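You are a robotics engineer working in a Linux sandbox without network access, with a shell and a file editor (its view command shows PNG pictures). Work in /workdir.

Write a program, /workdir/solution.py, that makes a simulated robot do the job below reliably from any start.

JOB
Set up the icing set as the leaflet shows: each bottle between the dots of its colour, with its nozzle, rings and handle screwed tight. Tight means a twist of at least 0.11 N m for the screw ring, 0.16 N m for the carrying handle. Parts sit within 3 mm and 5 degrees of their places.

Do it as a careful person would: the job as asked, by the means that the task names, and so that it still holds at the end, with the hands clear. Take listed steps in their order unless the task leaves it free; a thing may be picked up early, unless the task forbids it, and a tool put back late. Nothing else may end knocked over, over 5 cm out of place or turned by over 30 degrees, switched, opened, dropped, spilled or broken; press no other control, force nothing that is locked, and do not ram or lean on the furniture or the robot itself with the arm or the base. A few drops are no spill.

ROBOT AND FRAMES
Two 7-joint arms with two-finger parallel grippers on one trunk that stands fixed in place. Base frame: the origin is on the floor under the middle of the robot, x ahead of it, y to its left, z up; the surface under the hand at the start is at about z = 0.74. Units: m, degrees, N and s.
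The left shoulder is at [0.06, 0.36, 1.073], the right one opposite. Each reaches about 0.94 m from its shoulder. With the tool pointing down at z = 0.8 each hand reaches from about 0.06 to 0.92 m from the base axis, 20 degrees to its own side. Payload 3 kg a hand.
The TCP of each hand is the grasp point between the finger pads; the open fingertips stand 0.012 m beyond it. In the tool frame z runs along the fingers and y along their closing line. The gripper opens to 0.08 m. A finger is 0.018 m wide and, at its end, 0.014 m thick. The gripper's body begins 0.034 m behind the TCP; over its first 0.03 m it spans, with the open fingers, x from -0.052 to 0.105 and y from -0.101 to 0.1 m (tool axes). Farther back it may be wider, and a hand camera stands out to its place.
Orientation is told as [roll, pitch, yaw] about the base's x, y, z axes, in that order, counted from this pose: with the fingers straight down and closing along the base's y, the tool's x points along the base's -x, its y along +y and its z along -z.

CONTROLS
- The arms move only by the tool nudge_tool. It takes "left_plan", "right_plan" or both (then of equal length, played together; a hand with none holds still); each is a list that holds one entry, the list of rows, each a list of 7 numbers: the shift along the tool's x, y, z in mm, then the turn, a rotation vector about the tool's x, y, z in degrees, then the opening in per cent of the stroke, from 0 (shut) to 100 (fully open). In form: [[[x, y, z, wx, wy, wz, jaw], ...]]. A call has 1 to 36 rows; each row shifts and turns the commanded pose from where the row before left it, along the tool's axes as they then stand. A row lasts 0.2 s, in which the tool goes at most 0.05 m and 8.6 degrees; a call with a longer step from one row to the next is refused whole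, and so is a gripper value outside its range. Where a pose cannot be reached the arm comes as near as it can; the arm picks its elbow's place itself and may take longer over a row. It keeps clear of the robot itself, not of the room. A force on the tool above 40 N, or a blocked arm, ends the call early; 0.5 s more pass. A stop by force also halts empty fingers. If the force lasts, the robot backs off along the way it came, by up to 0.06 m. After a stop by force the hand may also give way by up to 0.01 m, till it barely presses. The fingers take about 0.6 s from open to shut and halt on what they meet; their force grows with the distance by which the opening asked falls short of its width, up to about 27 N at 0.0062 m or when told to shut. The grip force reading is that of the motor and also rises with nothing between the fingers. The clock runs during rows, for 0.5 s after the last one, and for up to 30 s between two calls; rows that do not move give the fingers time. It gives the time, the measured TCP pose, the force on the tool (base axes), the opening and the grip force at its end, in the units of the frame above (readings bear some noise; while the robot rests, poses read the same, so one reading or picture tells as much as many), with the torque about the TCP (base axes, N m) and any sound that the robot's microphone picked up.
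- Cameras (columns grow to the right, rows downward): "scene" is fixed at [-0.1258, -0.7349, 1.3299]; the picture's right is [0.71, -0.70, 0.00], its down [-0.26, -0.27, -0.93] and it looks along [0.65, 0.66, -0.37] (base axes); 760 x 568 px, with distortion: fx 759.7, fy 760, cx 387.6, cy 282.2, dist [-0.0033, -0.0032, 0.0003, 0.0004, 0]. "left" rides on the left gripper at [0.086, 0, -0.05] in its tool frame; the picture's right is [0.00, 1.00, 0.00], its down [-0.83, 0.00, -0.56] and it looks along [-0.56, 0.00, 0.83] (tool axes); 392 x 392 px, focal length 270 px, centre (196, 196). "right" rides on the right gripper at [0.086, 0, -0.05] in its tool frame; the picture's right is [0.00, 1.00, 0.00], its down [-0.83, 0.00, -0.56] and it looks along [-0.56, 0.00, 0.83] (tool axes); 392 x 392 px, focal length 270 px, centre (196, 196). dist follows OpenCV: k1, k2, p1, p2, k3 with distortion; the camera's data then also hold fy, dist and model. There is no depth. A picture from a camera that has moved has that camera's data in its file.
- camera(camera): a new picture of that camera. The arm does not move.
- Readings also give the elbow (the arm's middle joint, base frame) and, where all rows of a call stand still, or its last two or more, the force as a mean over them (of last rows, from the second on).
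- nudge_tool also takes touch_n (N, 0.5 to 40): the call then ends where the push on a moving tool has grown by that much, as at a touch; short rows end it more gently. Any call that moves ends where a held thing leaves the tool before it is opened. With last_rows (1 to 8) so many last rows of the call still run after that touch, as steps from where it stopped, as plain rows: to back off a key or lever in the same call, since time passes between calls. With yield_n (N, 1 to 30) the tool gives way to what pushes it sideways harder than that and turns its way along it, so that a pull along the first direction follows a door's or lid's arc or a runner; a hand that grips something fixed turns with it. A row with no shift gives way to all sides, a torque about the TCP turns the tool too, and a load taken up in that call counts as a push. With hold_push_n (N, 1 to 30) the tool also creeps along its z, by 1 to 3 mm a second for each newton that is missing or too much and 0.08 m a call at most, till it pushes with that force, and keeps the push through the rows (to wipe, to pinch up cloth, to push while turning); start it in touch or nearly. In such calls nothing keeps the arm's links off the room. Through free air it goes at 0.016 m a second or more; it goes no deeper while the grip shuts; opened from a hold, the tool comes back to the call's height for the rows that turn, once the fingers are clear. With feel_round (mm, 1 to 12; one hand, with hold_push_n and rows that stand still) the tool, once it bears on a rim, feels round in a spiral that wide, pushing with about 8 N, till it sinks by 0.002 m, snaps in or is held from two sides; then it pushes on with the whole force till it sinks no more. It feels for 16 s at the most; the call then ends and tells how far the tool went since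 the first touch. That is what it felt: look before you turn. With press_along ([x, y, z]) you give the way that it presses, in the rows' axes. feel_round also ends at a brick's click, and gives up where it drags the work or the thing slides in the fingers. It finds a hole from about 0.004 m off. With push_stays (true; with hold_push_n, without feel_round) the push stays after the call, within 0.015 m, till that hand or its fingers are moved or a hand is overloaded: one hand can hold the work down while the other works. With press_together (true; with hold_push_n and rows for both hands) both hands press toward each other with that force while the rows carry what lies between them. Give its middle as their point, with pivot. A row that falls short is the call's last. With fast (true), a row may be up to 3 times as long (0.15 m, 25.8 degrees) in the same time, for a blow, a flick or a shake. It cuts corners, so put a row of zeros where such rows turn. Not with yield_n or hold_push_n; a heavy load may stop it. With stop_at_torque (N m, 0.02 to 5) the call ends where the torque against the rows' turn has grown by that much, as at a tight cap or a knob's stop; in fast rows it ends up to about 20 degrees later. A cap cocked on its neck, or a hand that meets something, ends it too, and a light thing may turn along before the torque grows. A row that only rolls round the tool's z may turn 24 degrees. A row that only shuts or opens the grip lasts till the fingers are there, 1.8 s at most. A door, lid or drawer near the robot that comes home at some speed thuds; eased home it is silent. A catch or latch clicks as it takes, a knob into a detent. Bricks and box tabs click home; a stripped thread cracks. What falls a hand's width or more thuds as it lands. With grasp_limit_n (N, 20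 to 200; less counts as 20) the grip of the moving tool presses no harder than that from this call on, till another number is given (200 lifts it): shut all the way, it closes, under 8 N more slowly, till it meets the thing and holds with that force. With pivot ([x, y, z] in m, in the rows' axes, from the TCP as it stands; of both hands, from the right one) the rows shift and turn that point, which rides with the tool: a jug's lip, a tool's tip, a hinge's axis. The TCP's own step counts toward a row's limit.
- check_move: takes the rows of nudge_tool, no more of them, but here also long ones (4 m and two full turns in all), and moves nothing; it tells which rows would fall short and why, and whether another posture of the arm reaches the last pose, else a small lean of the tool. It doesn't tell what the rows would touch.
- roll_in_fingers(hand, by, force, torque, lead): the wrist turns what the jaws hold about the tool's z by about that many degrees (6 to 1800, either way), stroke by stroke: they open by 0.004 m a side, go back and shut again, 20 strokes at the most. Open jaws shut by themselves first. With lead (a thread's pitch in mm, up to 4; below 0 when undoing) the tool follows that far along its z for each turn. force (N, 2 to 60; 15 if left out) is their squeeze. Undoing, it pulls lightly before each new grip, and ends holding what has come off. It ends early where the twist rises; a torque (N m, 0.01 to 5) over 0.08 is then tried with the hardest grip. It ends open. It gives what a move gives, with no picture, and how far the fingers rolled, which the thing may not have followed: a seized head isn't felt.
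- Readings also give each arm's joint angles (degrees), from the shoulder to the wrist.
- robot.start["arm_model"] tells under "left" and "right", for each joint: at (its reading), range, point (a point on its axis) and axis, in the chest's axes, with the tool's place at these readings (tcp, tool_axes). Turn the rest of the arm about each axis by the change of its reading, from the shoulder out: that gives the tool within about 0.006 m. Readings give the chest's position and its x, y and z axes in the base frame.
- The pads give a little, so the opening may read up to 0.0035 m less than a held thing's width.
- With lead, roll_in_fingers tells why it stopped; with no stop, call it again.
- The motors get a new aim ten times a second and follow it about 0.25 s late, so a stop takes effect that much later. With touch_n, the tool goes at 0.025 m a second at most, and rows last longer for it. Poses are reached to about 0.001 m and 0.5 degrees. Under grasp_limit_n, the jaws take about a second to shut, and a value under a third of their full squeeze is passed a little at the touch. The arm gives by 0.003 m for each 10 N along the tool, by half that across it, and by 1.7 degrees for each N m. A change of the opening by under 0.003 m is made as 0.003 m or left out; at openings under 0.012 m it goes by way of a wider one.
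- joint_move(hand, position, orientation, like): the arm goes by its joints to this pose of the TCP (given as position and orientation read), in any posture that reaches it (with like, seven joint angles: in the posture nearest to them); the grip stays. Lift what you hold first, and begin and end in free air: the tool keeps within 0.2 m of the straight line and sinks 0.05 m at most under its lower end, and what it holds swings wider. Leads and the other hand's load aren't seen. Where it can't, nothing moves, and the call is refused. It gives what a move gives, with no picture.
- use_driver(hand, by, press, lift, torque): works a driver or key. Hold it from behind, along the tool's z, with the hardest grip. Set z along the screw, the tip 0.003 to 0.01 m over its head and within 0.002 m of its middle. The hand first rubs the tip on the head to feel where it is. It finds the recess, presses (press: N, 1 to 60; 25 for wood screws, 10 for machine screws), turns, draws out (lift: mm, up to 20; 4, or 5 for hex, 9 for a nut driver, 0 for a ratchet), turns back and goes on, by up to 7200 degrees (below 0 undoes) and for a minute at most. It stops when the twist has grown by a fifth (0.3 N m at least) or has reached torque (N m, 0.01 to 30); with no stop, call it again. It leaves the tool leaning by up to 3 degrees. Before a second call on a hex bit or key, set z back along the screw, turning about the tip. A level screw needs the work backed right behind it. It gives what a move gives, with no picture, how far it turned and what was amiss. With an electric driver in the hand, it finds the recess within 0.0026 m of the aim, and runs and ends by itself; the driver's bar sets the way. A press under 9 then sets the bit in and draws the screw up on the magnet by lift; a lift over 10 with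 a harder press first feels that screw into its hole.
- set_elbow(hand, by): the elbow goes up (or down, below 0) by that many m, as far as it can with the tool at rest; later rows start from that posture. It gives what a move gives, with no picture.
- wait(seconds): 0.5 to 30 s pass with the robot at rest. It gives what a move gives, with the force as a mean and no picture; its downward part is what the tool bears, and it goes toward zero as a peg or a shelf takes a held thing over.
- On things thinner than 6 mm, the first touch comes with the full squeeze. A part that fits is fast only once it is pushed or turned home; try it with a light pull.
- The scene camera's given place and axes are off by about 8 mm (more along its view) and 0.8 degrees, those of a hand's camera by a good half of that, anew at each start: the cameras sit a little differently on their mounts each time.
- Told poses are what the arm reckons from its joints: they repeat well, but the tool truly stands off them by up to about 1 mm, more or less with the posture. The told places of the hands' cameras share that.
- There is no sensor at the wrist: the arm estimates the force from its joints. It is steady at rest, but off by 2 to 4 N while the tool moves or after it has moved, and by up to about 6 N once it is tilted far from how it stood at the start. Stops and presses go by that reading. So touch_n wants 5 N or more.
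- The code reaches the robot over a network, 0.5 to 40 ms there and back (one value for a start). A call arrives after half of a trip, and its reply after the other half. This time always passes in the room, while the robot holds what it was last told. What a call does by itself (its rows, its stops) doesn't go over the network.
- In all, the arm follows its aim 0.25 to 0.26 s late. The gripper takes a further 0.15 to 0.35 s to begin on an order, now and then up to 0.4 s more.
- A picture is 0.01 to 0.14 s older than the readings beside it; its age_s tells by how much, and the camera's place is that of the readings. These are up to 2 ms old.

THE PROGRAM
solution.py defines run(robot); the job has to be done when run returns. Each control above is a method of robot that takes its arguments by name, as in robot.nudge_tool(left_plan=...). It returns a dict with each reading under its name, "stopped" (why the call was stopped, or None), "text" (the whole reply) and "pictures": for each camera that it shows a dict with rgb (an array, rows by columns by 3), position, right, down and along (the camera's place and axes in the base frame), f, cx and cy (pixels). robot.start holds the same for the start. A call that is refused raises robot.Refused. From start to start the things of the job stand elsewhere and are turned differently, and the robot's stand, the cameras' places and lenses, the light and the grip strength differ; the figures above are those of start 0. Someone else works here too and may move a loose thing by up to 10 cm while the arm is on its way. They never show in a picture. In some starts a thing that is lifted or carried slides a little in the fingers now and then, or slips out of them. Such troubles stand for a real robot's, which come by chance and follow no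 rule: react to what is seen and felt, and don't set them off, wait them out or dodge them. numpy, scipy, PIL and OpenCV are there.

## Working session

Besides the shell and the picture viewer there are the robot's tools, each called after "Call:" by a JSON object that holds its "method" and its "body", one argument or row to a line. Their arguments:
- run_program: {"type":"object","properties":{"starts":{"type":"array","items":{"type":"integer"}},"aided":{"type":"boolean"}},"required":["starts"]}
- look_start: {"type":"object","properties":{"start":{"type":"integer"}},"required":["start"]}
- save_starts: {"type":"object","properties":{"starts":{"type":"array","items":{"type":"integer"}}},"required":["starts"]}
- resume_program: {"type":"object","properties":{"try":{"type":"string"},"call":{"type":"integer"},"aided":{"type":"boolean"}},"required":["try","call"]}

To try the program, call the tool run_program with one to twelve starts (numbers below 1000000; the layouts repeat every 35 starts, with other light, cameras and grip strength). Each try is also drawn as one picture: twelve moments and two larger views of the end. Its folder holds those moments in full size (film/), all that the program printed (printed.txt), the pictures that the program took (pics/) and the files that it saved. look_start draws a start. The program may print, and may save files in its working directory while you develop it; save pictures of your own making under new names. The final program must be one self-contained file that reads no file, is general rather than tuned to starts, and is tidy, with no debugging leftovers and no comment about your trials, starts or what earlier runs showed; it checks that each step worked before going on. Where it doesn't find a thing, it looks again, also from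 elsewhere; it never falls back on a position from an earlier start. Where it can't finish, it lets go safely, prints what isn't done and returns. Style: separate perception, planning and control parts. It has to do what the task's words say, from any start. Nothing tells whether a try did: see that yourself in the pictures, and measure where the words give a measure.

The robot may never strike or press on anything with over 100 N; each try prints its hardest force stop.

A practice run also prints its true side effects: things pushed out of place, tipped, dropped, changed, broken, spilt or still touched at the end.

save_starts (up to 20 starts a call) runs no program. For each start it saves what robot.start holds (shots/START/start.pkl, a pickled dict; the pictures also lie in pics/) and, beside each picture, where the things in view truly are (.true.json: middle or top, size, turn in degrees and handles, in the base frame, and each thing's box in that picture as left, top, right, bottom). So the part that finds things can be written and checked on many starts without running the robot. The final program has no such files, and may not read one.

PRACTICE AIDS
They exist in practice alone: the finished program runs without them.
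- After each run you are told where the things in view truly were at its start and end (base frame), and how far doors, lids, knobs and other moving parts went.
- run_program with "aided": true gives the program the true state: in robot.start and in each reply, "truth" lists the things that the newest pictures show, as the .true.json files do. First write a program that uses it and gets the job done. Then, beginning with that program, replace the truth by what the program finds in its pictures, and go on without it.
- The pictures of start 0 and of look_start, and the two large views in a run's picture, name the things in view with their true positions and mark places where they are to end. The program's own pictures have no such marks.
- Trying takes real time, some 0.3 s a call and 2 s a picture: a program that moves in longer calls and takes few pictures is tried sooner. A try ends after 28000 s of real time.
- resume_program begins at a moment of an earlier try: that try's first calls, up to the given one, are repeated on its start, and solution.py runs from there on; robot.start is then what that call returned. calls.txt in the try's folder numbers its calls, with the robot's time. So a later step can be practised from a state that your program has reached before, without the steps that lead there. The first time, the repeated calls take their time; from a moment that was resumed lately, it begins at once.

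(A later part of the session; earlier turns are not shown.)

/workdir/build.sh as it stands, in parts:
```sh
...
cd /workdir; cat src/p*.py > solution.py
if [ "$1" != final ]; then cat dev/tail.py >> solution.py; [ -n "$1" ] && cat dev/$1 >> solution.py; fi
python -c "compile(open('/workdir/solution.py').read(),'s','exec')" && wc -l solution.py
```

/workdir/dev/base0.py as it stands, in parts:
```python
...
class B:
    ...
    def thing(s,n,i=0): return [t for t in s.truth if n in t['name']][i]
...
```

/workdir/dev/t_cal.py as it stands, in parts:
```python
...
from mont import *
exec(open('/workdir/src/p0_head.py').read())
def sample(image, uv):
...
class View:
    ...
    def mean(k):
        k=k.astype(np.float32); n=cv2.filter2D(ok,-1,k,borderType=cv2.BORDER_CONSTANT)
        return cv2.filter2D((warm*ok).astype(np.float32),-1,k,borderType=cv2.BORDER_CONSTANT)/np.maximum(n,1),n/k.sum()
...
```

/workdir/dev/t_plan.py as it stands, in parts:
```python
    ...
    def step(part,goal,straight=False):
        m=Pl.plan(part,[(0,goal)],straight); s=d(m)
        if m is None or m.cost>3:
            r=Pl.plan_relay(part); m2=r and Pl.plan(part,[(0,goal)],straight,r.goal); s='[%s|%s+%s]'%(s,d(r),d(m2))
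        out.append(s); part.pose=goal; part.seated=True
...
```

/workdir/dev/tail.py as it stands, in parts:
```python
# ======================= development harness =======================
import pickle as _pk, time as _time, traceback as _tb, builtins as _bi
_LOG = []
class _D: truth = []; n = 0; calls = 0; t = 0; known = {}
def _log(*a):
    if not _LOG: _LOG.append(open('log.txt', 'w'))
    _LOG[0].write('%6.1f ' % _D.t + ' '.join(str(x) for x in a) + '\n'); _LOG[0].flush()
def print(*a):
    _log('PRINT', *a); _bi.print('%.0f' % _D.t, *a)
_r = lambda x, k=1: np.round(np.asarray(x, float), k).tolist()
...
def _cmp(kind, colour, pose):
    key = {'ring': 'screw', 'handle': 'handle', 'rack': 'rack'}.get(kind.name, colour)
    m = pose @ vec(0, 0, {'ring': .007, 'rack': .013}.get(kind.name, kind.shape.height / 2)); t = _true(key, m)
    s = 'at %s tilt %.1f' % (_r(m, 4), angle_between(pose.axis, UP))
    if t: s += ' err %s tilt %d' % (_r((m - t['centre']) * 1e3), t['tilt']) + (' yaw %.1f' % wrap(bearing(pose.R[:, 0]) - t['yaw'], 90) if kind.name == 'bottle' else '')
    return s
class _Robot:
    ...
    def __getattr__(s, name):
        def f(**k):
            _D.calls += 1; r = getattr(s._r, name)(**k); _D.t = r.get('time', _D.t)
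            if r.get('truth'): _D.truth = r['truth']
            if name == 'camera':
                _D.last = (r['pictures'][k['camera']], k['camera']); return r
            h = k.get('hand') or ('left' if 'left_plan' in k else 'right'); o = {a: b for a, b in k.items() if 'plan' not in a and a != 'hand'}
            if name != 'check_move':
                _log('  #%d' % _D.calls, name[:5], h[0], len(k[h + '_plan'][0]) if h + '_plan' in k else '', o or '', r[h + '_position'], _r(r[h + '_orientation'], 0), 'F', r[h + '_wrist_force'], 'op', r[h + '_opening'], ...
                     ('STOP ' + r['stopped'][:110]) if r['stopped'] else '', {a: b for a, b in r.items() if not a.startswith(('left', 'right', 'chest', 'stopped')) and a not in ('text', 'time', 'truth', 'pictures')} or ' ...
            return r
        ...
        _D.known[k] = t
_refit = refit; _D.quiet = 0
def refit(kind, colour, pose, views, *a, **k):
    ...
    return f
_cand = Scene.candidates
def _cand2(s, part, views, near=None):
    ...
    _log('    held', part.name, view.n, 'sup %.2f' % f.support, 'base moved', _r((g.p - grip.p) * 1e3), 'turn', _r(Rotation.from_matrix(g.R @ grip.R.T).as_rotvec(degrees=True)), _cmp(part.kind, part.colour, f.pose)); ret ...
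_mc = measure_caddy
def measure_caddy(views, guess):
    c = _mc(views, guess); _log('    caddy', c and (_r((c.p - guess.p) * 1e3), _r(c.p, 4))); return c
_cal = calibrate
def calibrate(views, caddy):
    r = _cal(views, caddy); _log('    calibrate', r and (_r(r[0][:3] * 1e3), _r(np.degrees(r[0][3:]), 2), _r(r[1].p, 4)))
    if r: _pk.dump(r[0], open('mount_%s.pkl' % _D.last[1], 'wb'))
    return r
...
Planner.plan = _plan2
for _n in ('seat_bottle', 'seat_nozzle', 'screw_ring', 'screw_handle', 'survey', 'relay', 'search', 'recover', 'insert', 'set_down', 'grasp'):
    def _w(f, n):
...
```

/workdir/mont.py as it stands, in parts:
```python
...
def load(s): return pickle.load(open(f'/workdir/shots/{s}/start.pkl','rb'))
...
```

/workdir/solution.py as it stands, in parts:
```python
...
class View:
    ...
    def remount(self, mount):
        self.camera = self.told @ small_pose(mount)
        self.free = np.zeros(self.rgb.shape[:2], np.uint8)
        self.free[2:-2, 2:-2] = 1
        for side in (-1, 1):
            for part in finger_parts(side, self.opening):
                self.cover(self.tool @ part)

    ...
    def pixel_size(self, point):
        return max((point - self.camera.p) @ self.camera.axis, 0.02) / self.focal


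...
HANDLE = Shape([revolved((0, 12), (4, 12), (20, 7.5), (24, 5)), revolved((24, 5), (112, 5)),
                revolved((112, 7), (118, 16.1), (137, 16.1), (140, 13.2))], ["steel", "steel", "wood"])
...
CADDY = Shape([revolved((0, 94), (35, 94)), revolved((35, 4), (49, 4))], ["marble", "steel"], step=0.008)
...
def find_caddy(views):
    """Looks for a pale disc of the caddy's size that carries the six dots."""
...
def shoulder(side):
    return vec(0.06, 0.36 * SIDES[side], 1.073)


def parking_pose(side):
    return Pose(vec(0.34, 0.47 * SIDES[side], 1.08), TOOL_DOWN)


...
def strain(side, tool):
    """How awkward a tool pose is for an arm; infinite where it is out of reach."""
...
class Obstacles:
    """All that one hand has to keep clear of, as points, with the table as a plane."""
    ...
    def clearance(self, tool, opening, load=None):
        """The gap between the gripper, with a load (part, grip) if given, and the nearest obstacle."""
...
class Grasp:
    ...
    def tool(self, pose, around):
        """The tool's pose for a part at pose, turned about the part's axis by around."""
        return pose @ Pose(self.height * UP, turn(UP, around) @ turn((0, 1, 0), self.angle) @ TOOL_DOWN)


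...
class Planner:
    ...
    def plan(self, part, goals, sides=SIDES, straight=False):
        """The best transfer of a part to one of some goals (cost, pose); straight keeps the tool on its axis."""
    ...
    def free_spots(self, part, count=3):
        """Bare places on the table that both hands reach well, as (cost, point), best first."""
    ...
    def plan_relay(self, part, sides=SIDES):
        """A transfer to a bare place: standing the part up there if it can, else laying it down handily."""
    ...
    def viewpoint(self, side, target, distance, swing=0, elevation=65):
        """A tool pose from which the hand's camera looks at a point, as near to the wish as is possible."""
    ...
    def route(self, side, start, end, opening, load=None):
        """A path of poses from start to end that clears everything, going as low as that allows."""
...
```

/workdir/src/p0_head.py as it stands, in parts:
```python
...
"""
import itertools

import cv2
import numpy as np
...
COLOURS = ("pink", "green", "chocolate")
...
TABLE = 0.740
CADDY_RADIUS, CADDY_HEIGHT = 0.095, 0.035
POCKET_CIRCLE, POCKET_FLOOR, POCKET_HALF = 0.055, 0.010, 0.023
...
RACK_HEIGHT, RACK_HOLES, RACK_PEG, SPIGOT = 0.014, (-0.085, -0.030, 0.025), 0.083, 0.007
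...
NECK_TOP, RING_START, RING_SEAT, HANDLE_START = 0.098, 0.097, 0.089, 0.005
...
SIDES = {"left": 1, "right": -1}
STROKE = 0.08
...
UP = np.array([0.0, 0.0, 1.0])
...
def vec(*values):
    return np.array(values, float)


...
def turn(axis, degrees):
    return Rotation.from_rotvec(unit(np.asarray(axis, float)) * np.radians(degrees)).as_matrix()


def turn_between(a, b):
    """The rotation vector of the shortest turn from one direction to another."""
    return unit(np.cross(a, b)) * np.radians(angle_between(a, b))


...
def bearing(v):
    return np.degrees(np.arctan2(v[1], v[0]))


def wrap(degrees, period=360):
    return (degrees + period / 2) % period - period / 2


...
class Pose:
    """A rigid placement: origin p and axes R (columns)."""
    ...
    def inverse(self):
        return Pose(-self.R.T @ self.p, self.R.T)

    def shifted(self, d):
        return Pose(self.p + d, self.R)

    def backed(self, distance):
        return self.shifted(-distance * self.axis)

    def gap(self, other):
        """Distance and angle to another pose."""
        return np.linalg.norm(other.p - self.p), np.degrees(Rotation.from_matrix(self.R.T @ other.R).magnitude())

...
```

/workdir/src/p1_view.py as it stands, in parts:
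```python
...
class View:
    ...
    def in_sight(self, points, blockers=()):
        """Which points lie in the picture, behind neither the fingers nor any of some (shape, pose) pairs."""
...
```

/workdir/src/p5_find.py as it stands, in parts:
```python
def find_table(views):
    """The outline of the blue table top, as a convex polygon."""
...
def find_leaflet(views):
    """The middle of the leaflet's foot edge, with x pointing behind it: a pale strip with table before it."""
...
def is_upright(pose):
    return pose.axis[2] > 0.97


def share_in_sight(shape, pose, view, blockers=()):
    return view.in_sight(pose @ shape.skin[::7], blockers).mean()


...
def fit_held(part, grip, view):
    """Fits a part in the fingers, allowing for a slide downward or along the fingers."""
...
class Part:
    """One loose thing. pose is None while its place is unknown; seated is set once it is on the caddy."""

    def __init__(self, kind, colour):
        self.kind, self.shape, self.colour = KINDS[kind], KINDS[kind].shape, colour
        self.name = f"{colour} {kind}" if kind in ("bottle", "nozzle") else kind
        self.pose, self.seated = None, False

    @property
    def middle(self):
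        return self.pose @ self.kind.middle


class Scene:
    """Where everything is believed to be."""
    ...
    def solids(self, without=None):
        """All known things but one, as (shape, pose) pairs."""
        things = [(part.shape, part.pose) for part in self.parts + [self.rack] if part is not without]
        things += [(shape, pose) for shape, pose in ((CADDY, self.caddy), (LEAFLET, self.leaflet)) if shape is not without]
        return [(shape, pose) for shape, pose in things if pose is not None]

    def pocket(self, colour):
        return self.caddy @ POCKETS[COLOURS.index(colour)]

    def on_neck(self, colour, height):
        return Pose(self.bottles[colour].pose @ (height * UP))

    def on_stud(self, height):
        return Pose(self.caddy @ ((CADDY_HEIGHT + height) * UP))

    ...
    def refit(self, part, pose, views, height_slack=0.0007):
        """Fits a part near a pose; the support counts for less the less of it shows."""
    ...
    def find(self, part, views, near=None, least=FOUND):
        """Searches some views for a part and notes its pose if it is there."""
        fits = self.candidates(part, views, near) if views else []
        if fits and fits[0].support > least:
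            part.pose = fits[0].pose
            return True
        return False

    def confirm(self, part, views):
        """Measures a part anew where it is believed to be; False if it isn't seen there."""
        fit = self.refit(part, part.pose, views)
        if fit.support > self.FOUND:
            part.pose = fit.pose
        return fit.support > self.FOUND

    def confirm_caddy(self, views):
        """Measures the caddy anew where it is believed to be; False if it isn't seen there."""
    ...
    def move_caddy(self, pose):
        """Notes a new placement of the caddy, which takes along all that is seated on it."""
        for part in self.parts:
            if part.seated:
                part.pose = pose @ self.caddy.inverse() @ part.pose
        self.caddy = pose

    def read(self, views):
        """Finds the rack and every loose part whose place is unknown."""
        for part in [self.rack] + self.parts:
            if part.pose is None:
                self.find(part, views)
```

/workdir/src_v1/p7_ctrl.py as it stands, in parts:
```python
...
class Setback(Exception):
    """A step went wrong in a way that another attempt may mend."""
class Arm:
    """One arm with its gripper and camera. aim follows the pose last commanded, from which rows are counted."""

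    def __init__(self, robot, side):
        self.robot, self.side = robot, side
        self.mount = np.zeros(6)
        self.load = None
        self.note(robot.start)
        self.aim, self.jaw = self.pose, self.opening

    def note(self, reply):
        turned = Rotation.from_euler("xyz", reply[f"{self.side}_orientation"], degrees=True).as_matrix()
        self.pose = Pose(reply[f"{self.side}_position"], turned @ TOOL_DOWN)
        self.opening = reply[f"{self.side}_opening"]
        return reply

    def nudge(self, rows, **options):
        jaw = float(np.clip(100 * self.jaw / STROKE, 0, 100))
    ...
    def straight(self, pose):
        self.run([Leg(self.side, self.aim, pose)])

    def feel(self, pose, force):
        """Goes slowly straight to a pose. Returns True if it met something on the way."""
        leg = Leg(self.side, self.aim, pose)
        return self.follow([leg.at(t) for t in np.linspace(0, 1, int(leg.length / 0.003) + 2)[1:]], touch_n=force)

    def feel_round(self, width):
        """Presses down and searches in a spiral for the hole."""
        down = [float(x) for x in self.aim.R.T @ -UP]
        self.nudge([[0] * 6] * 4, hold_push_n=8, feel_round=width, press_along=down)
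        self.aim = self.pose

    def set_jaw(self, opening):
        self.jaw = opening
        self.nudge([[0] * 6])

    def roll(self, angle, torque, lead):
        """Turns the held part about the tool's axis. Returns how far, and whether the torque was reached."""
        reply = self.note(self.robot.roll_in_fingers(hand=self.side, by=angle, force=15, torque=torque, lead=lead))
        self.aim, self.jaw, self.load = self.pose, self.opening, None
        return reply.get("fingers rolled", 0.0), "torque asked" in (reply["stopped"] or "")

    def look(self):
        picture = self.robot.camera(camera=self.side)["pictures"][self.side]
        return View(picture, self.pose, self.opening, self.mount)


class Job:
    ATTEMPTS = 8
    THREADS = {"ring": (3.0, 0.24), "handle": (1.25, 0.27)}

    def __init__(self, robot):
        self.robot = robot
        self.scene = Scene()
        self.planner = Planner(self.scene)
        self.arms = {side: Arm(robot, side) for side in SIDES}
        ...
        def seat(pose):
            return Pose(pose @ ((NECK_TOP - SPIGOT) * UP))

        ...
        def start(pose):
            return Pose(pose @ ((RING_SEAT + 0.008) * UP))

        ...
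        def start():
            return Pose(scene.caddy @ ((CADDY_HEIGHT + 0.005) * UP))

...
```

```bash
cd /workdir && python - <<'EOF'
def sub(f,a,b,n=1):
    s=open(f).read(); assert a in s,(f,a); open(f,'w').write(s.replace(a,b) if n==0 else s.replace(a,b,n))
f='src/p5_find.py'
sub(f,'''    """One loose thing. pose is None while its place is unknown; seated is set once it is on the caddy."""''','''    """One loose thing. pose is None while its place is unknown; seated is set once it is in its place in the set."""''')
sub(f,'''        self.pose, self.seated = None, False

    @property
    def middle(self):
        return self.pose @ self.kind.middle
''','''        self.pose, self.last_seen, self.seated = None, None, False

    @property
    def middle(self):
        return self.pose @ self.kind.middle

    def lose(self):
        self.pose, self.last_seen, self.seated = None, self.middle if self.pose else self.last_seen, False
''')
sub(f,'''    def read(self, views):''','''    def update(self, views, without=None):
        """Brings up to date the loose things that some views show well."""
        for part in [self.rack] + self.parts:
            if part is without or part.pose is None or part.seated:
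                continue
            blockers = self.solids(part)
            if any(view.pixel_size(part.middle) < 0.0016 and share_in_sight(part.shape, part.pose, view) > 0.95
                   and view.in_sight(part.pose @ part.kind.patch, blockers).mean() > 0.8 for view in views):
                if self.refit(part, part.pose, views).support < 0.4:
                    self.find(part, views, part.middle, 0.65)

    def read(self, views):''')
f='src/p7_ctrl.py'
s=open(f).read()
s=s.replace('''        self.load = None
        self.note(robot.start)''','''        self.load = None
        self.safe_opening = None
        self.note(robot.start)''')
s=s.replace('''    """One arm with its gripper and camera. aim follows the pose last commanded, from which rows are counted."""''','''    """One arm with its gripper and camera.

    aim follows the pose last commanded, from which rows are counted; load is (part, its pose in the tool frame)
    while a part is held; safe_opening is set while the fingers stand round a part.
    """''')
s=s.replace('''        self.opening = reply[f"{self.side}_opening"]
''','''        self.opening = reply[f"{self.side}_opening"]
        if self.load:
            self.load[0].pose = self.pose @ self.load[1]
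''')
s=s.replace('''        reply = self.note(self.robot.roll_in_fingers(hand=self.side, by=angle, force=15, torque=torque, lead=lead))
        self.aim, self.jaw, self.load = self.pose, self.opening, None
        return reply.get("fingers rolled", 0.0), "torque asked" in (reply["stopped"] or "")
''','''        reply = self.note(self.robot.roll_in_fingers(hand=self.side, by=angle, force=15, torque=torque, lead=lead))
        self.aim, self.jaw = self.pose, self.opening
        return abs(reply.get("fingers rolled", 0.0)), "torque asked" in (reply["stopped"] or "")

    def release(self):
        self.load = None
        self.set_jaw(self.safe_opening)

    def withdraw(self):
        """Opens the fingers and draws them back from what they stand round."""
        self.release()
        self.safe_opening = None
        self.straight(self.aim.backed(Planner.HOVER))
''')
s=s[:s.index('class Job:')]+'''class Thread:
    """A screw thread: its pitch (mm), the turn from first touch to tight (degrees) and the torque to ask for."""

    def __init__(self, lead, travel, torque):
        self.lead, self.travel, self.torque = lead, travel, torque


class Job:
    ATTEMPTS = 8
    THREADS = {"ring": Thread(3.0, 940, 0.24), "handle": Thread(1.25, 1400, 0.27)}

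    def __init__(self, robot):
        self.robot = robot
        self.scene = Scene()
        self.planner = Planner(self.scene)
        self.arms = {side: Arm(robot, side) for side in SIDES}
        self.overview = []
        self.caddy_in_doubt = False
        self.ring_on, self.tight = {}, set()

    # Getting about

    def travel(self, arm, pose):
        """Takes an arm to a pose, with the other arm parked out of its way."""
        for other in self.arms.values():
            if other is not arm:
                self.park(other)
        arm.run(self.planner.route(arm.side, arm.aim, pose, max(arm.jaw, arm.opening), arm.load))

    def park(self, arm):
        home = parking_pose(arm.side)
        if arm.pose.gap(home)[0] > 0.02:
            arm.run(self.planner.route(arm.side, arm.aim, home, max(arm.jaw, arm.opening), arm.load))

    def look_at(self, arm, target, distance, swing=0, elevation=65):
        """A list with one view of a point, or with none if the arm can't get a sight of it."""
        pose = self.planner.viewpoint(arm.side, target, distance, swing, elevation)
        if pose is None:
            return []
        self.travel(arm, pose)
        return [arm.look()]

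    def nearest_arm(self, point):
        return min(self.arms.values(), key=lambda arm: np.linalg.norm(point - shoulder(arm.side))
                   - 0.05 * (arm.pose.gap(parking_pose(arm.side))[0] > 0.02))

    # Finding things

    def sweep(self, arm, x=0.62):
        """Views of an arm's side of the table from high up."""
        arm.jaw = STROKE
        views = []
        for y in (0.44, 0.24, 0.04) if arm.side == "left" else (-0.28, -0.1):
            target = vec(x, y, TABLE)
            views += self.look_at(arm, target, 0.44, -SIDES[arm.side] * bearing(target - shoulder(arm.side)), 76)
        return views

    def calibrate_camera(self, arm, views):
        centre = self.scene.caddy @ (CADDY_HEIGHT * UP)
        for swings in ((40, -30, -100), (10, -60, 70)):
            for swing in swings:
                views += self.look_at(arm, centre, 0.26, swing, 62)
            result = calibrate(views, self.scene.caddy)
            if result:
                arm.mount, caddy = result
                for view in views:
                    view.remount(arm.mount)
                return caddy
        raise Setback(f"the {arm.side} camera could not be calibrated")

    def survey(self):
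        scene, left, right = self.scene, self.arms["left"], self.arms["right"]
        views = []
        for x in (0.62, 0.52, 0.7):
            views += self.sweep(left, x)
            scene.caddy, scene.leaflet = find_caddy(views), find_leaflet(views)
            if scene.caddy and scene.leaflet:
                break
        else:
            raise Setback("the caddy or the leaflet was not found")
        scene.caddy = self.calibrate_camera(left, views)
        more = self.sweep(right)
        self.calibrate_camera(right, more)
        views += more
        scene.table, scene.leaflet = find_table(views), find_leaflet(views) or scene.leaflet
        scene.read(views)
        self.overview = views

    def look_round(self, point):
        """Yields ever more views of the surroundings of a point."""
        arm, views = self.nearest_arm(point), []
        arm.jaw = STROKE
        for distance, swings in ((0.3, (25, -35)), (0.38, (-100, 70))):
            for swing in swings:
                views += self.look_at(arm, vec(*point[:2], TABLE + 0.02), distance, swing, 75)
            if views:
                yield views

    def search(self, part):
        """Looks for a part: first round where it was last, then over the whole table."""
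        scene = self.scene
        part.lose()
        for views in () if part.last_seen is None else self.look_round(part.last_seen):
            scene.update(views)
            if scene.find(part, views, part.last_seen):
                return
        for x in (0.62, 0.48, 0.72):
            views = [view for arm in self.arms.values() for view in self.sweep(arm, x)]
            scene.table = find_table(self.overview + views)
            scene.update(views)
            if scene.find(part, views):
                return
        raise Setback(f"the {part.name} was not found")

    def search_caddy(self):
        """Finds the caddy again, and checks that what was put on it is still there."""
        scene = self.scene
        for views in self.look_round(scene.caddy.p):
            if not scene.confirm_caddy(views):
                scene.move_caddy(find_caddy(views) or scene.caddy)
            if scene.confirm_caddy(views):
                self.caddy_in_doubt = False
                for colour in set(COLOURS) - set(self.ring_on):
                    for part in (scene.bottles[colour], scene.nozzles[colour]):
                        if part.seated and not scene.confirm(part, views):
                            part.lose()
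                return
        raise Setback("the caddy was not found")

    def doubt_caddy(self, what):
        self.caddy_in_doubt = True
        raise Setback(f"the {what} was not where it had been")

    # Taking and placing

    def measure_grip(self, arm):
        """Looks at the part in the fingers and notes how it lies there. Returns the view."""
        part, grip = arm.load
        view = arm.look()
        if arm.opening < 0.004:
            raise Setback(f"the {part.name} left the fingers")
        fit = fit_held(part, grip, view)
        if fit.support > 0.3:
            part.pose, arm.load = fit.pose, (part, view.tool.inverse() @ fit.pose)
        return view

    def inspect(self, arm, part):
        """Measures a lying part from two sides at close range. Returns the views."""
        views = []
        for swing in (40, -40):
            views += self.look_at(arm, part.pose @ part.shape.middle, 0.2, swing, 68)
        if not self.scene.find(part, views, part.middle):
            self.search(part)
            return []
        return views

    def take(self, part, move, replan):
        """Picks a part up by a plan, which replan renews if the part lies otherwise. Returns the arm and the plan."""
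        scene, views = self.scene, []
        for _ in range(5):
            if move is None:
                raise Setback(f"no way was found to take the {part.name}")
            arm = self.arms[move.side]
            arm.jaw = max(move.grasp.opening, 0.05)
            if not is_upright(part.pose) and not views:
                views, move = self.inspect(arm, part), replan()
                continue
            self.travel(arm, move.take.backed(Planner.HOVER))
            view, before = arm.look(), part.pose
            scene.update([view], part)
            if not (scene.confirm(part, [view]) and (not views or scene.confirm(part, views + [view]))):
                if not scene.find(part, [view], part.middle, Scene.CERTAIN):
                    self.search(part)
                views, move = [], replan()
                continue
            take = (part.pose @ before.inverse() @ move.take if part.kind.name == "bottle" or not is_upright(before)
                    else move.take.shifted(part.pose.p - before.p))
            room = Obstacles(scene, arm.side, part).clearance(take, move.grasp.opening, retreat=Planner.HOVER)
            if take.gap(move.take)[0] < 0.006 and room > 0.0015 and strain(arm.side, take) < np.inf:
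                self.grasp(arm, part, move.grasp, take)
                return arm, move
            move = replan()
        raise Setback(f"the {part.name} was not where it had been seen")

    def close_in(self, arm, part, grasp, tool):
        """Brings the open fingers round a part."""
        arm.jaw = arm.safe_opening = grasp.opening
        arm.straight(tool.backed(0.04))
        if arm.feel(tool, 12) and arm.pose.gap(tool)[0] > 0.003:
            raise Setback(f"the fingers met something on the way to the {part.name}")

    def grasp(self, arm, part, grasp, tool):
        self.close_in(arm, part, grasp, tool)
        arm.set_jaw(0.0)
        if abs(arm.opening - grasp.width) > 0.004:
            raise Setback(f"the fingers did not close on the {part.name}")
        grip = arm.pose.inverse() @ part.pose
        arm.load = part, grip.shifted(vec(0, -(grip @ (grasp.height * UP))[1], 0))
        arm.straight(arm.aim.shifted(0.03 * UP))

    def placing_pose(self, arm, near, goal, straight=False):
        """The tool pose close to near that puts the held part's base on a goal, and unless straight its axis too."""
        part, grip = arm.load
        R = near.R
        if not straight:
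            R = Rotation.from_rotvec(turn_between(R @ grip.axis, goal.axis)).as_matrix() @ R
        if part.kind.name == "bottle":
            sideways = goal.R.T @ R @ grip.R[:, 0]
            R = turn(goal.axis, -wrap(bearing(sideways), 90)) @ R
        return Pose(goal.p - R @ grip.p, R)

    def set_down(self, arm, near, goal):
        """Puts the held part on the table."""
        part = arm.load[0]
        self.travel(arm, self.placing_pose(arm, near, goal).shifted(0.03 * UP))
        self.measure_grip(arm)
        place = self.placing_pose(arm, near, goal)
        arm.straight(place.shifted(0.012 * UP))
        arm.feel(place.shifted(-0.006 * UP), 6)
        resting = part.pose.shifted((goal.p[2] - part.pose.p[2]) * UP)
        arm.withdraw()
        part.pose = Pose(resting.p, Rotation.from_rotvec(turn_between(resting.axis, goal.axis)).as_matrix() @ resting.R)

    def relay(self, part, move):
        arm, move = self.take(part, move, lambda: self.planner.plan_relay(part))
        self.set_down(arm, move.place, move.goal)

    def fetch(self, part, goal, straight=False):
        """Takes a part with a hand that can bring it to a goal, by way of a bare place if need be."""
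        def direct():
            return self.planner.plan(part, [(0, goal)], straight)

        handle = self.scene.handle
        for _ in range(4):
            if part.pose is None:
                self.search(part)
            move = direct()
            if move and move.cost < 3.3:
                return self.take(part, move, direct)
            detour = self.planner.plan_relay(part)
            crowded = (part is not handle and handle.pose is not None and not handle.seated
                       and np.linalg.norm((handle.pose @ HANDLE.points - part.middle)[:, :2], axis=1).min() < 0.09)
            aside = self.planner.plan_relay(handle) if crowded and (detour is None or detour.cost > 3) else None
            if aside:
                self.relay(handle, aside)
            elif move and (detour is None or detour.cost + 1.5 > move.cost):
                return self.take(part, move, direct)
            else:
                self.relay(part, detour)
        raise Setback(f"the {part.name} could not be brought within reach")

    def insert(self, arm, move, locate, depth, gap, straight=False):
        """Lowers the held part onto the goal that locate measures in a view; it goes in by depth."""
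        part = arm.load[0]
        self.travel(arm, self.placing_pose(arm, move.place, move.goal, straight).shifted((depth + gap) * UP))
        for _ in range(3):
            goal = locate(self.measure_grip(arm))
            place = self.placing_pose(arm, move.place, goal, straight)
            arm.straight(place.shifted((depth + 0.005) * UP))
            arm.feel(place.shifted(-0.004 * UP), 6)
            if part.pose.p[2] - goal.p[2] > 0.0025:
                arm.feel_round(4)
            if part.pose.p[2] - goal.p[2] < 0.003:
                return goal
            arm.straight(place.shifted((depth + gap) * UP))
        raise Setback(f"the {part.name} would not go in")

    def leave_seated(self, arm, goal, slack):
        """Lets go of a part and checks that it sits at its goal."""
        part = arm.load[0]
        arm.withdraw()
        fit = self.scene.refit(part, goal, [arm.look()], 0.002)
        if fit.support < 0.45 or fit.pose.gap(goal)[0] > slack:
            part.lose()
            raise Setback(f"the {part.name} was not seen in its place")
        part.pose, part.seated = fit.pose, True

    def screw(self, arm, seat):
        """Turns the held part down its thread until it is tight, and checks that it has come to its seat."""
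        part = arm.load[0]
        thread = self.THREADS[part.kind.name]
        centred = Pose(vec(*part.pose.p[:2], arm.aim.p[2]), arm.aim.R)
        arm.release()
        part.seated = True
        arm.straight(centred)
        total, stops = 0.0, 0
        while stops < 2 and total < 2 * thread.travel:
            turned, tight = arm.roll(120 if stops else 720, thread.torque, thread.lead)
            total += max(turned, 20)
            stops = stops + 1 if tight else 0
        arm.withdraw()
        fit = self.scene.refit(part, seat, [arm.look()], 0.004)
        part.pose = fit.pose
        if stops < 2:
            raise Setback(f"the {part.name} did not get tight")
        self.tight.add(part)

    # The leaflet's steps

    def measure_caddy(self, view):
        if not self.scene.confirm_caddy([view]):
            self.doubt_caddy("caddy")

    def measure_bottle(self, colour, view):
        if not self.scene.confirm(self.scene.bottles[colour], [view]):
            self.doubt_caddy(f"{colour} bottle")

    def seat_bottle(self, colour):
        def locate(view):
            self.measure_caddy(view)
            return self.scene.pocket(colour)

        arm, move = self.fetch(self.scene.bottles[colour], self.scene.pocket(colour))
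        self.leave_seated(arm, self.insert(arm, move, locate, CADDY_HEIGHT - POCKET_FLOOR, 0.04), 0.005)

    def seat_nozzle(self, colour):
        def locate(view):
            self.measure_bottle(colour, view)
            return self.scene.on_neck(colour, NECK_TOP - SPIGOT)

        arm, move = self.fetch(self.scene.nozzles[colour], self.scene.on_neck(colour, NECK_TOP - SPIGOT))
        self.leave_seated(arm, self.insert(arm, move, locate, SPIGOT, 0.022), 0.0035)

    def screw_ring(self, colour):
        def locate(view):
            self.measure_bottle(colour, view)
            return scene.on_neck(colour, RING_START)

        scene = self.scene
        goal = scene.on_neck(colour, RING_START)
        ring = min((ring for ring in scene.rings if not ring.seated),
                   key=lambda ring: np.linalg.norm(ring.pose.p - goal.p) if ring.pose else np.inf)
        arm, move = self.fetch(ring, goal, straight=True)
        self.insert(arm, move, locate, 0.035, 0.012, straight=True)
        self.ring_on[colour] = ring
        self.screw(arm, scene.on_neck(colour, RING_SEAT))

    def screw_handle(self):
        def locate(view):
            self.measure_caddy(view)
            return self.scene.on_stud(HANDLE_START)

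        arm, move = self.fetch(self.scene.handle, self.scene.on_stud(HANDLE_START), straight=True)
        self.insert(arm, move, locate, 0.009, 0.012, straight=True)
        self.screw(arm, self.scene.on_stud(0))

    # The whole job

    def open_steps(self):
        """The leaflet's steps that are still to do, in their order, as (what is amiss, method, arguments)."""
        scene = self.scene
        steps = [(scene.bottles[c].seated, f"the {c} bottle is not in its pocket", self.seat_bottle, (c,))
                 for c in COLOURS]
        steps += [(scene.nozzles[c].seated, f"the {c} bottle has no nozzle", self.seat_nozzle, (c,)) for c in COLOURS]
        steps += [(self.ring_on.get(c) in self.tight, f"the {c} bottle has no tight ring", self.screw_ring, (c,))
                  for c in COLOURS]
        steps += [(scene.handle in self.tight, "the handle is not tight on the caddy", self.screw_handle, ())]
        return [step[1:] for step in steps if not step[0]]

    def put_aside(self, arm):
        part = arm.load[0]
        point = self.planner.free_spots(part)[0][1]
        lowest = (part.pose @ part.shape.points)[:, 2].min()
        goal = Pose(point) if is_upright(part.pose) else Pose(point + (part.pose.p[2] - lowest) * UP, part.pose.R)
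        self.set_down(arm, arm.aim, goal)

    def free_hands(self):
        """Puts down what a hand still holds and draws the fingers clear."""
        for arm in self.arms.values():
            if arm.load and arm.opening < 0.004:
                arm.load[0].lose()
                arm.load = None
            if arm.load:
                self.put_aside(arm)
            elif arm.safe_opening:
                arm.withdraw()

    def next_step(self):
        self.free_hands()
        if not self.overview:
            self.survey()
        if self.caddy_in_doubt:
            self.search_caddy()
        _, method, arguments = self.open_steps()[0]
        method(*arguments)

    def finish(self):
        self.free_hands()
        for arm in self.arms.values():
            self.park(arm)

    def attempt(self, action):
        try:
            action()
            return True
        except (Setback, self.robot.Refused) as setback:
            print(f"Setback: {setback}.")
            return False

    def perform(self):
        """Does the leaflet's steps in order, trying each several times. Returns what is left undone."""
        tries = Counter()
        while self.open_steps() and tries[self.open_steps()[0][0]] < self.ATTEMPTS:
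            tries[self.open_steps()[0][0]] += 1
            self.attempt(self.next_step)
        any(self.attempt(self.finish) for _ in range(3))
        return [amiss for amiss, _, _ in self.open_steps()]


def run(robot):
    undone = Job(robot).perform()
    print("Not done: " + "; ".join(undone) + "." if undone else "The icing set is assembled.")
'''
open(f,'w').write(s)
sub('src/p0_head.py','import itertools\n','import itertools\nfrom collections import Counter\n')
f='dev/tail.py'
s=open(f).read()
a=s.index('_refit = refit'); b=s.index('_cand = Scene')
s=s[:a]+'''_refit = Scene.refit; _D.quiet = 0
def _refit2(s, part, pose, views, *a, **k):
    f = _refit(s, part, pose, views, *a, **k)
    if not _D.quiet: _log('    refit', part.name, [v.n for v in views], 'sup %.2f seen %.2f' % (f.support, f.seen), 'moved', _r((f.pose.p - pose.p) * 1e3), _cmp(part.kind, part.colour, f.pose))
    return f
Scene.refit = _refit2
'''+s[b:]
a=s.index('_mc = measure_caddy'); b=s.index('_cal = calibrate')
s=s[:a]+'''_fo = fit_outline
def fit_outline(shape, start, *a, **k):
    f = _fo(shape, start, *a, **k)
    if shape is CADDY: _log('    caddy sup %.2f seen %.2f' % (f.support, f.seen), _r((f.pose.p - start.p) * 1e3), _r(f.pose.p, 4), 'turn %.1f' % f.pose.gap(start)[1])
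    return f
_feel = Arm.feel; _fr = Arm.feel_round
def _ins(s, arm, move, locate, *a, **k):
    def loc(v):
        _D.goal = locate(v); return _D.goal
    g = _insert(s, arm, move, loc, *a, **k); _log('    INSERTED', arm.load[0].name, _r((arm.load[0].pose.p - g.p) * 1e3)); return g
_insert = Job.insert; Job.insert = _ins
def _fr2(s, w):
    _log('    TOUCH', s.load[0].name, _r((s.load[0].pose.p - _D.goal.p) * 1e3)); return _fr(s, w)
Arm.feel_round = _fr2
'''+s[b:]
s=s.replace("'search', 'recover', 'insert'","'search', 'search_caddy', 'put_aside', 'inspect', 'screw', 'insert'")
s=s.replace("'j', _r(r[h + '_joint angles'], 0),","'j' + ','.join('%.0f' % x for x in r[h + '_joint angles']),")
s=s.replace("o = {a: b for a, b in k.items() if 'plan' not in a and a != 'hand'}","o = {a: b for a, b in k.items() if 'plan' not in a and a not in ('hand', 'press_along')}")
s=s.replace("r['stopped'][:110]","r['stopped'].replace('the force on the tool changed by as much as was asked', 'TOUCH|').split('|')[0][:160]")
s=s.replace("import pickle as _pk,","import os as _os\nimport pickle as _pk,")
open(f,'w').write(s)
EOF
sed -i 's/^import itertools$/import itertools/' src/p0_head.py; ./build.sh; python -m pyflakes solution.py 2>&1 | head
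```

```text
1725 solution.py
python3.13: No module named pyflakes
```

Call:
{"method": "run_program", "body": {
  "starts": [1,2,3,5],
  "aided": true
}}

```text
start 1: the program ran to its end; ended at 480 s after 179 calls; force stops 0; side effects: none; picture: runs/013_start1/film.png
truly, at the start (base frame, m): marble caddy middle [0.567, 0.215, 0.764], turned 95.0 degrees; chocolate icing bottle middle [0.51, 0.466, 0.789], turned -53.0 degrees; silver star nozzle middle [0.676, -0.076, 0.767], turned -91.0 degrees; pink icing bottle middle [0.672, 0.405, 0.789], turned -69.0 degrees; gold round nozzle middle [0.678, 0.034, 0.767], turned -91.0 degrees; green icing bottle middle [0.501, 0.382, 0.789], turned -125.0 degrees; blue leaf nozzle middle [0.677, -0.021, 0.767], turned -91.0 degrees; screw ring middle [0.569, 0.071, 0.747], turned -71.0 degrees; screw ring middle [0.475, -0.018, 0.747], turned -88.0 degrees; screw ring middle [0.596, -0.037, 0.747], turned -70.0 degrees; carrying handle middle [0.675, -0.134, 0.824], turned -91.0 degrees; nozzle rack middle [0.676, -0.051, 0.753], turned -91.0 degrees; icing set leaflet middle [0.843, 0.301, 0.873], turned -83.0 degrees
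truly, at the end (base frame, m): marble caddy middle [0.567, 0.215, 0.764], turned 95.0 degrees; chocolate icing bottle middle [0.544, 0.164, 0.799], turned -115.0 degrees; silver star nozzle middle [0.544, 0.165, 0.861], turned 168.0 degrees; pink icing bottle middle [0.623, 0.22, 0.799], turned -83.0 degrees; gold round nozzle middle [0.623, 0.22, 0.861], turned -80.0 degrees; green icing bottle middle [0.534, 0.26, 0.799], turned -145.0 degrees; screw ring middle [0.611, 0.014, 0.747], turned 158.0 degrees; screw ring middle [0.534, 0.26, 0.846], turned -75.0 degrees; screw ring middle [0.623, 0.22, 0.846], turned -105.0 degrees; carrying handle middle [0.675, -0.134, 0.824], turned -91.0 degrees
172 Setback: stopped in row 1 (left hand): the held thing left the tool; the commanded pose is now the measured one.
248 Setback: stopped in row 5 (left hand): the held thing left the tool; the commanded pose is now the measured one.
259 Setback: the fingers met something on the way to the ring.
473 Setback: no way was found to take the ring.
473 Setback: no way was found to take the ring.
473 Setback: no way was found to take the ring.
473 Setback: no way was found to take the ring.
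473 Setback: no way was found to take the ring.
473 Setback: no way was found to take the ring.
473 Setback: no way was found to take the ring.
473 Setback: no way was found to take the ring.
480 Not done: the chocolate bottle has no tight ring; the handle is not tight on the caddy.
sim 480 real 1027 calls 179 views 43

start 2: the program ran to its end; ended at 685 s after 183 calls; force stops 0; side effects: none; picture: runs/013_start2/film.png
truly, at the start (base frame, m): marble caddy middle [0.598, 0.048, 0.764], turned -91.0 degrees; chocolate icing bottle middle [0.63, 0.328, 0.789], turned -57.0 degrees; silver star nozzle middle [0.664, -0.203, 0.767], turned -88.0 degrees; pink icing bottle middle [0.655, 0.24, 0.789], turned -74.0 degrees; gold round nozzle middle [0.66, -0.093, 0.767], turned -88.0 degrees; green icing bottle middle [0.487, 0.198, 0.789], turned -158.0 degrees; blue leaf nozzle middle [0.662, -0.148, 0.767], turned -88.0 degrees; screw ring middle [0.462, -0.115, 0.747], turned -156.0 degrees; screw ring middle [0.524, -0.09, 0.747], turned -62.0 degrees; screw ring middle [0.566, -0.261, 0.747], turned -85.0 degrees; carrying handle middle [0.665, -0.261, 0.824], turned -88.0 degrees; icing set leaflet middle [0.832, 0.143, 0.873], turned -85.0 degrees; nozzle rack middle [0.663, -0.178, 0.753], turned -88.0 degrees
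truly, at the end (base frame, m): marble caddy middle [0.598, 0.048, 0.764], turned -91.0 degrees; chocolate icing bottle middle [0.626, 0.096, 0.799], turned -120.0 degrees; silver star nozzle middle [0.626, 0.096, 0.861], turned -115.0 degrees; pink icing bottle middle [0.542, 0.049, 0.799], turned -91.0 degrees; gold round nozzle middle [0.542, 0.049, 0.861], turned -103.0 degrees; green icing bottle middle [0.625, -0.001, 0.799], turned -150.0 degrees; blue leaf nozzle middle [0.626, 0.0, 0.861], turned -44.0 degrees; screw ring middle [0.625, -0.001, 0.846], turned -160.0 degrees; screw ring middle [0.542, 0.049, 0.846], turned 176.0 degrees; screw ring middle [0.626, 0.096, 0.846], turned -32.0 degrees; carrying handle middle [0.598, 0.048, 0.845], turned -67.0 degrees
685 The icing set is assembled.
sim 685 real 1333 calls 183 views 41

start 3: the program ran to its end; ended at 716 s after 198 calls; force stops 0; side effects: none; picture: runs/013_start3/film.png
truly, at the start (base frame, m): marble caddy middle [0.62, 0.167, 0.764], turned 2.0 degrees; chocolate icing bottle middle [0.698, 0.423, 0.789], turned -66.0 degrees; silver star nozzle middle [0.694, -0.17, 0.767], turned -94.0 degrees; pink icing bottle middle [0.696, 0.347, 0.789], turned -100.0 degrees; gold round nozzle middle [0.701, -0.061, 0.767], turned -94.0 degrees; green icing bottle middle [0.451, 0.266, 0.789], turned -124.0 degrees; blue leaf nozzle middle [0.698, -0.115, 0.767], turned -94.0 degrees; screw ring middle [0.576, 0.018, 0.747], turned -66.0 degrees; screw ring middle [0.585, -0.067, 0.747], turned -121.0 degrees; screw ring middle [0.552, -0.159, 0.747], turned -118.0 degrees; carrying handle middle [0.711, -0.232, 0.762], turned -85.0 degrees; nozzle rack middle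 [0.696, -0.145, 0.753], turned -94.0 degrees; icing set leaflet middle [0.844, 0.256, 0.873], turned -91.0 degrees
truly, at the end (base frame, m): marble caddy middle [0.62, 0.167, 0.764], turned 2.0 degrees; chocolate icing bottle middle [0.57, 0.193, 0.799], turned -117.0 degrees; silver star nozzle middle [0.571, 0.193, 0.861], turned -54.0 degrees; pink icing bottle middle [0.622, 0.111, 0.799], turned -88.0 degrees; gold round nozzle middle [0.622, 0.11, 0.861], turned -49.0 degrees; green icing bottle middle [0.667, 0.197, 0.799], turned -57.0 degrees; blue leaf nozzle middle [0.667, 0.197, 0.861], turned -116.0 degrees; screw ring middle [0.622, 0.111, 0.846], turned -75.0 degrees; screw ring middle [0.667, 0.197, 0.846], turned -116.0 degrees; screw ring middle [0.57, 0.193, 0.846], turned -114.0 degrees; carrying handle middle [0.62, 0.167, 0.845], turned 133.0 degrees
716 The icing set is assembled.
sim 716 real 1397 calls 198 views 45

start 5: the program ran to its end; ended at 711 s after 190 calls; force stops 0; side effects: none; picture: runs/013_start5/film.png
truly, at the start (base frame, m): marble caddy middle [0.627, 0.105, 0.764], turned 108.0 degrees; chocolate icing bottle middle [0.74, 0.383, 0.789], turned 122.0 degrees; silver star nozzle middle [0.784, -0.191, 0.767], turned -89.0 degrees; pink icing bottle middle [0.749, 0.3, 0.789], turned -118.0 degrees; gold round nozzle middle [0.782, -0.081, 0.767], turned -89.0 degrees; green icing bottle middle [0.624, 0.282, 0.789], turned 48.0 degrees; blue leaf nozzle middle [0.783, -0.136, 0.767], turned -89.0 degrees; screw ring middle [0.679, -0.082, 0.747], turned -96.0 degrees; screw ring middle [0.701, -0.137, 0.747], turned 99.0 degrees; screw ring middle [0.582, -0.174, 0.747], turned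 -61.0 degrees; carrying handle middle [0.785, -0.249, 0.824], turned -89.0 degrees; icing set leaflet middle [0.939, 0.161, 0.873], turned -93.0 degrees; nozzle rack middle [0.784, -0.166, 0.753], turned -89.0 degrees
truly, at the end (base frame, m): marble caddy middle [0.627, 0.105, 0.764], turned 108.0 degrees; chocolate icing bottle middle [0.616, 0.05, 0.799], turned 78.0 degrees; silver star nozzle middle [0.616, 0.05, 0.861], turned 76.0 degrees; pink icing bottle middle [0.68, 0.123, 0.799], turned -72.0 degrees; gold round nozzle middle [0.68, 0.123, 0.861], turned -68.0 degrees; green icing bottle middle [0.585, 0.142, 0.799], turned 49.0 degrees; blue leaf nozzle middle [0.585, 0.141, 0.861], turned -46.0 degrees; screw ring middle [0.68, 0.123, 0.846], turned -114.0 degrees; screw ring middle [0.585, 0.142, 0.846], turned 133.0 degrees; screw ring middle [0.616, 0.05, 0.846], turned -61.0 degrees; carrying handle middle [0.627, 0.105, 0.845], turned -60.0 degrees
154 Setback: the fingers did not close on the blue nozzle.
711 The icing set is assembled.
sim 711 real 1378 calls 190 views 42
```

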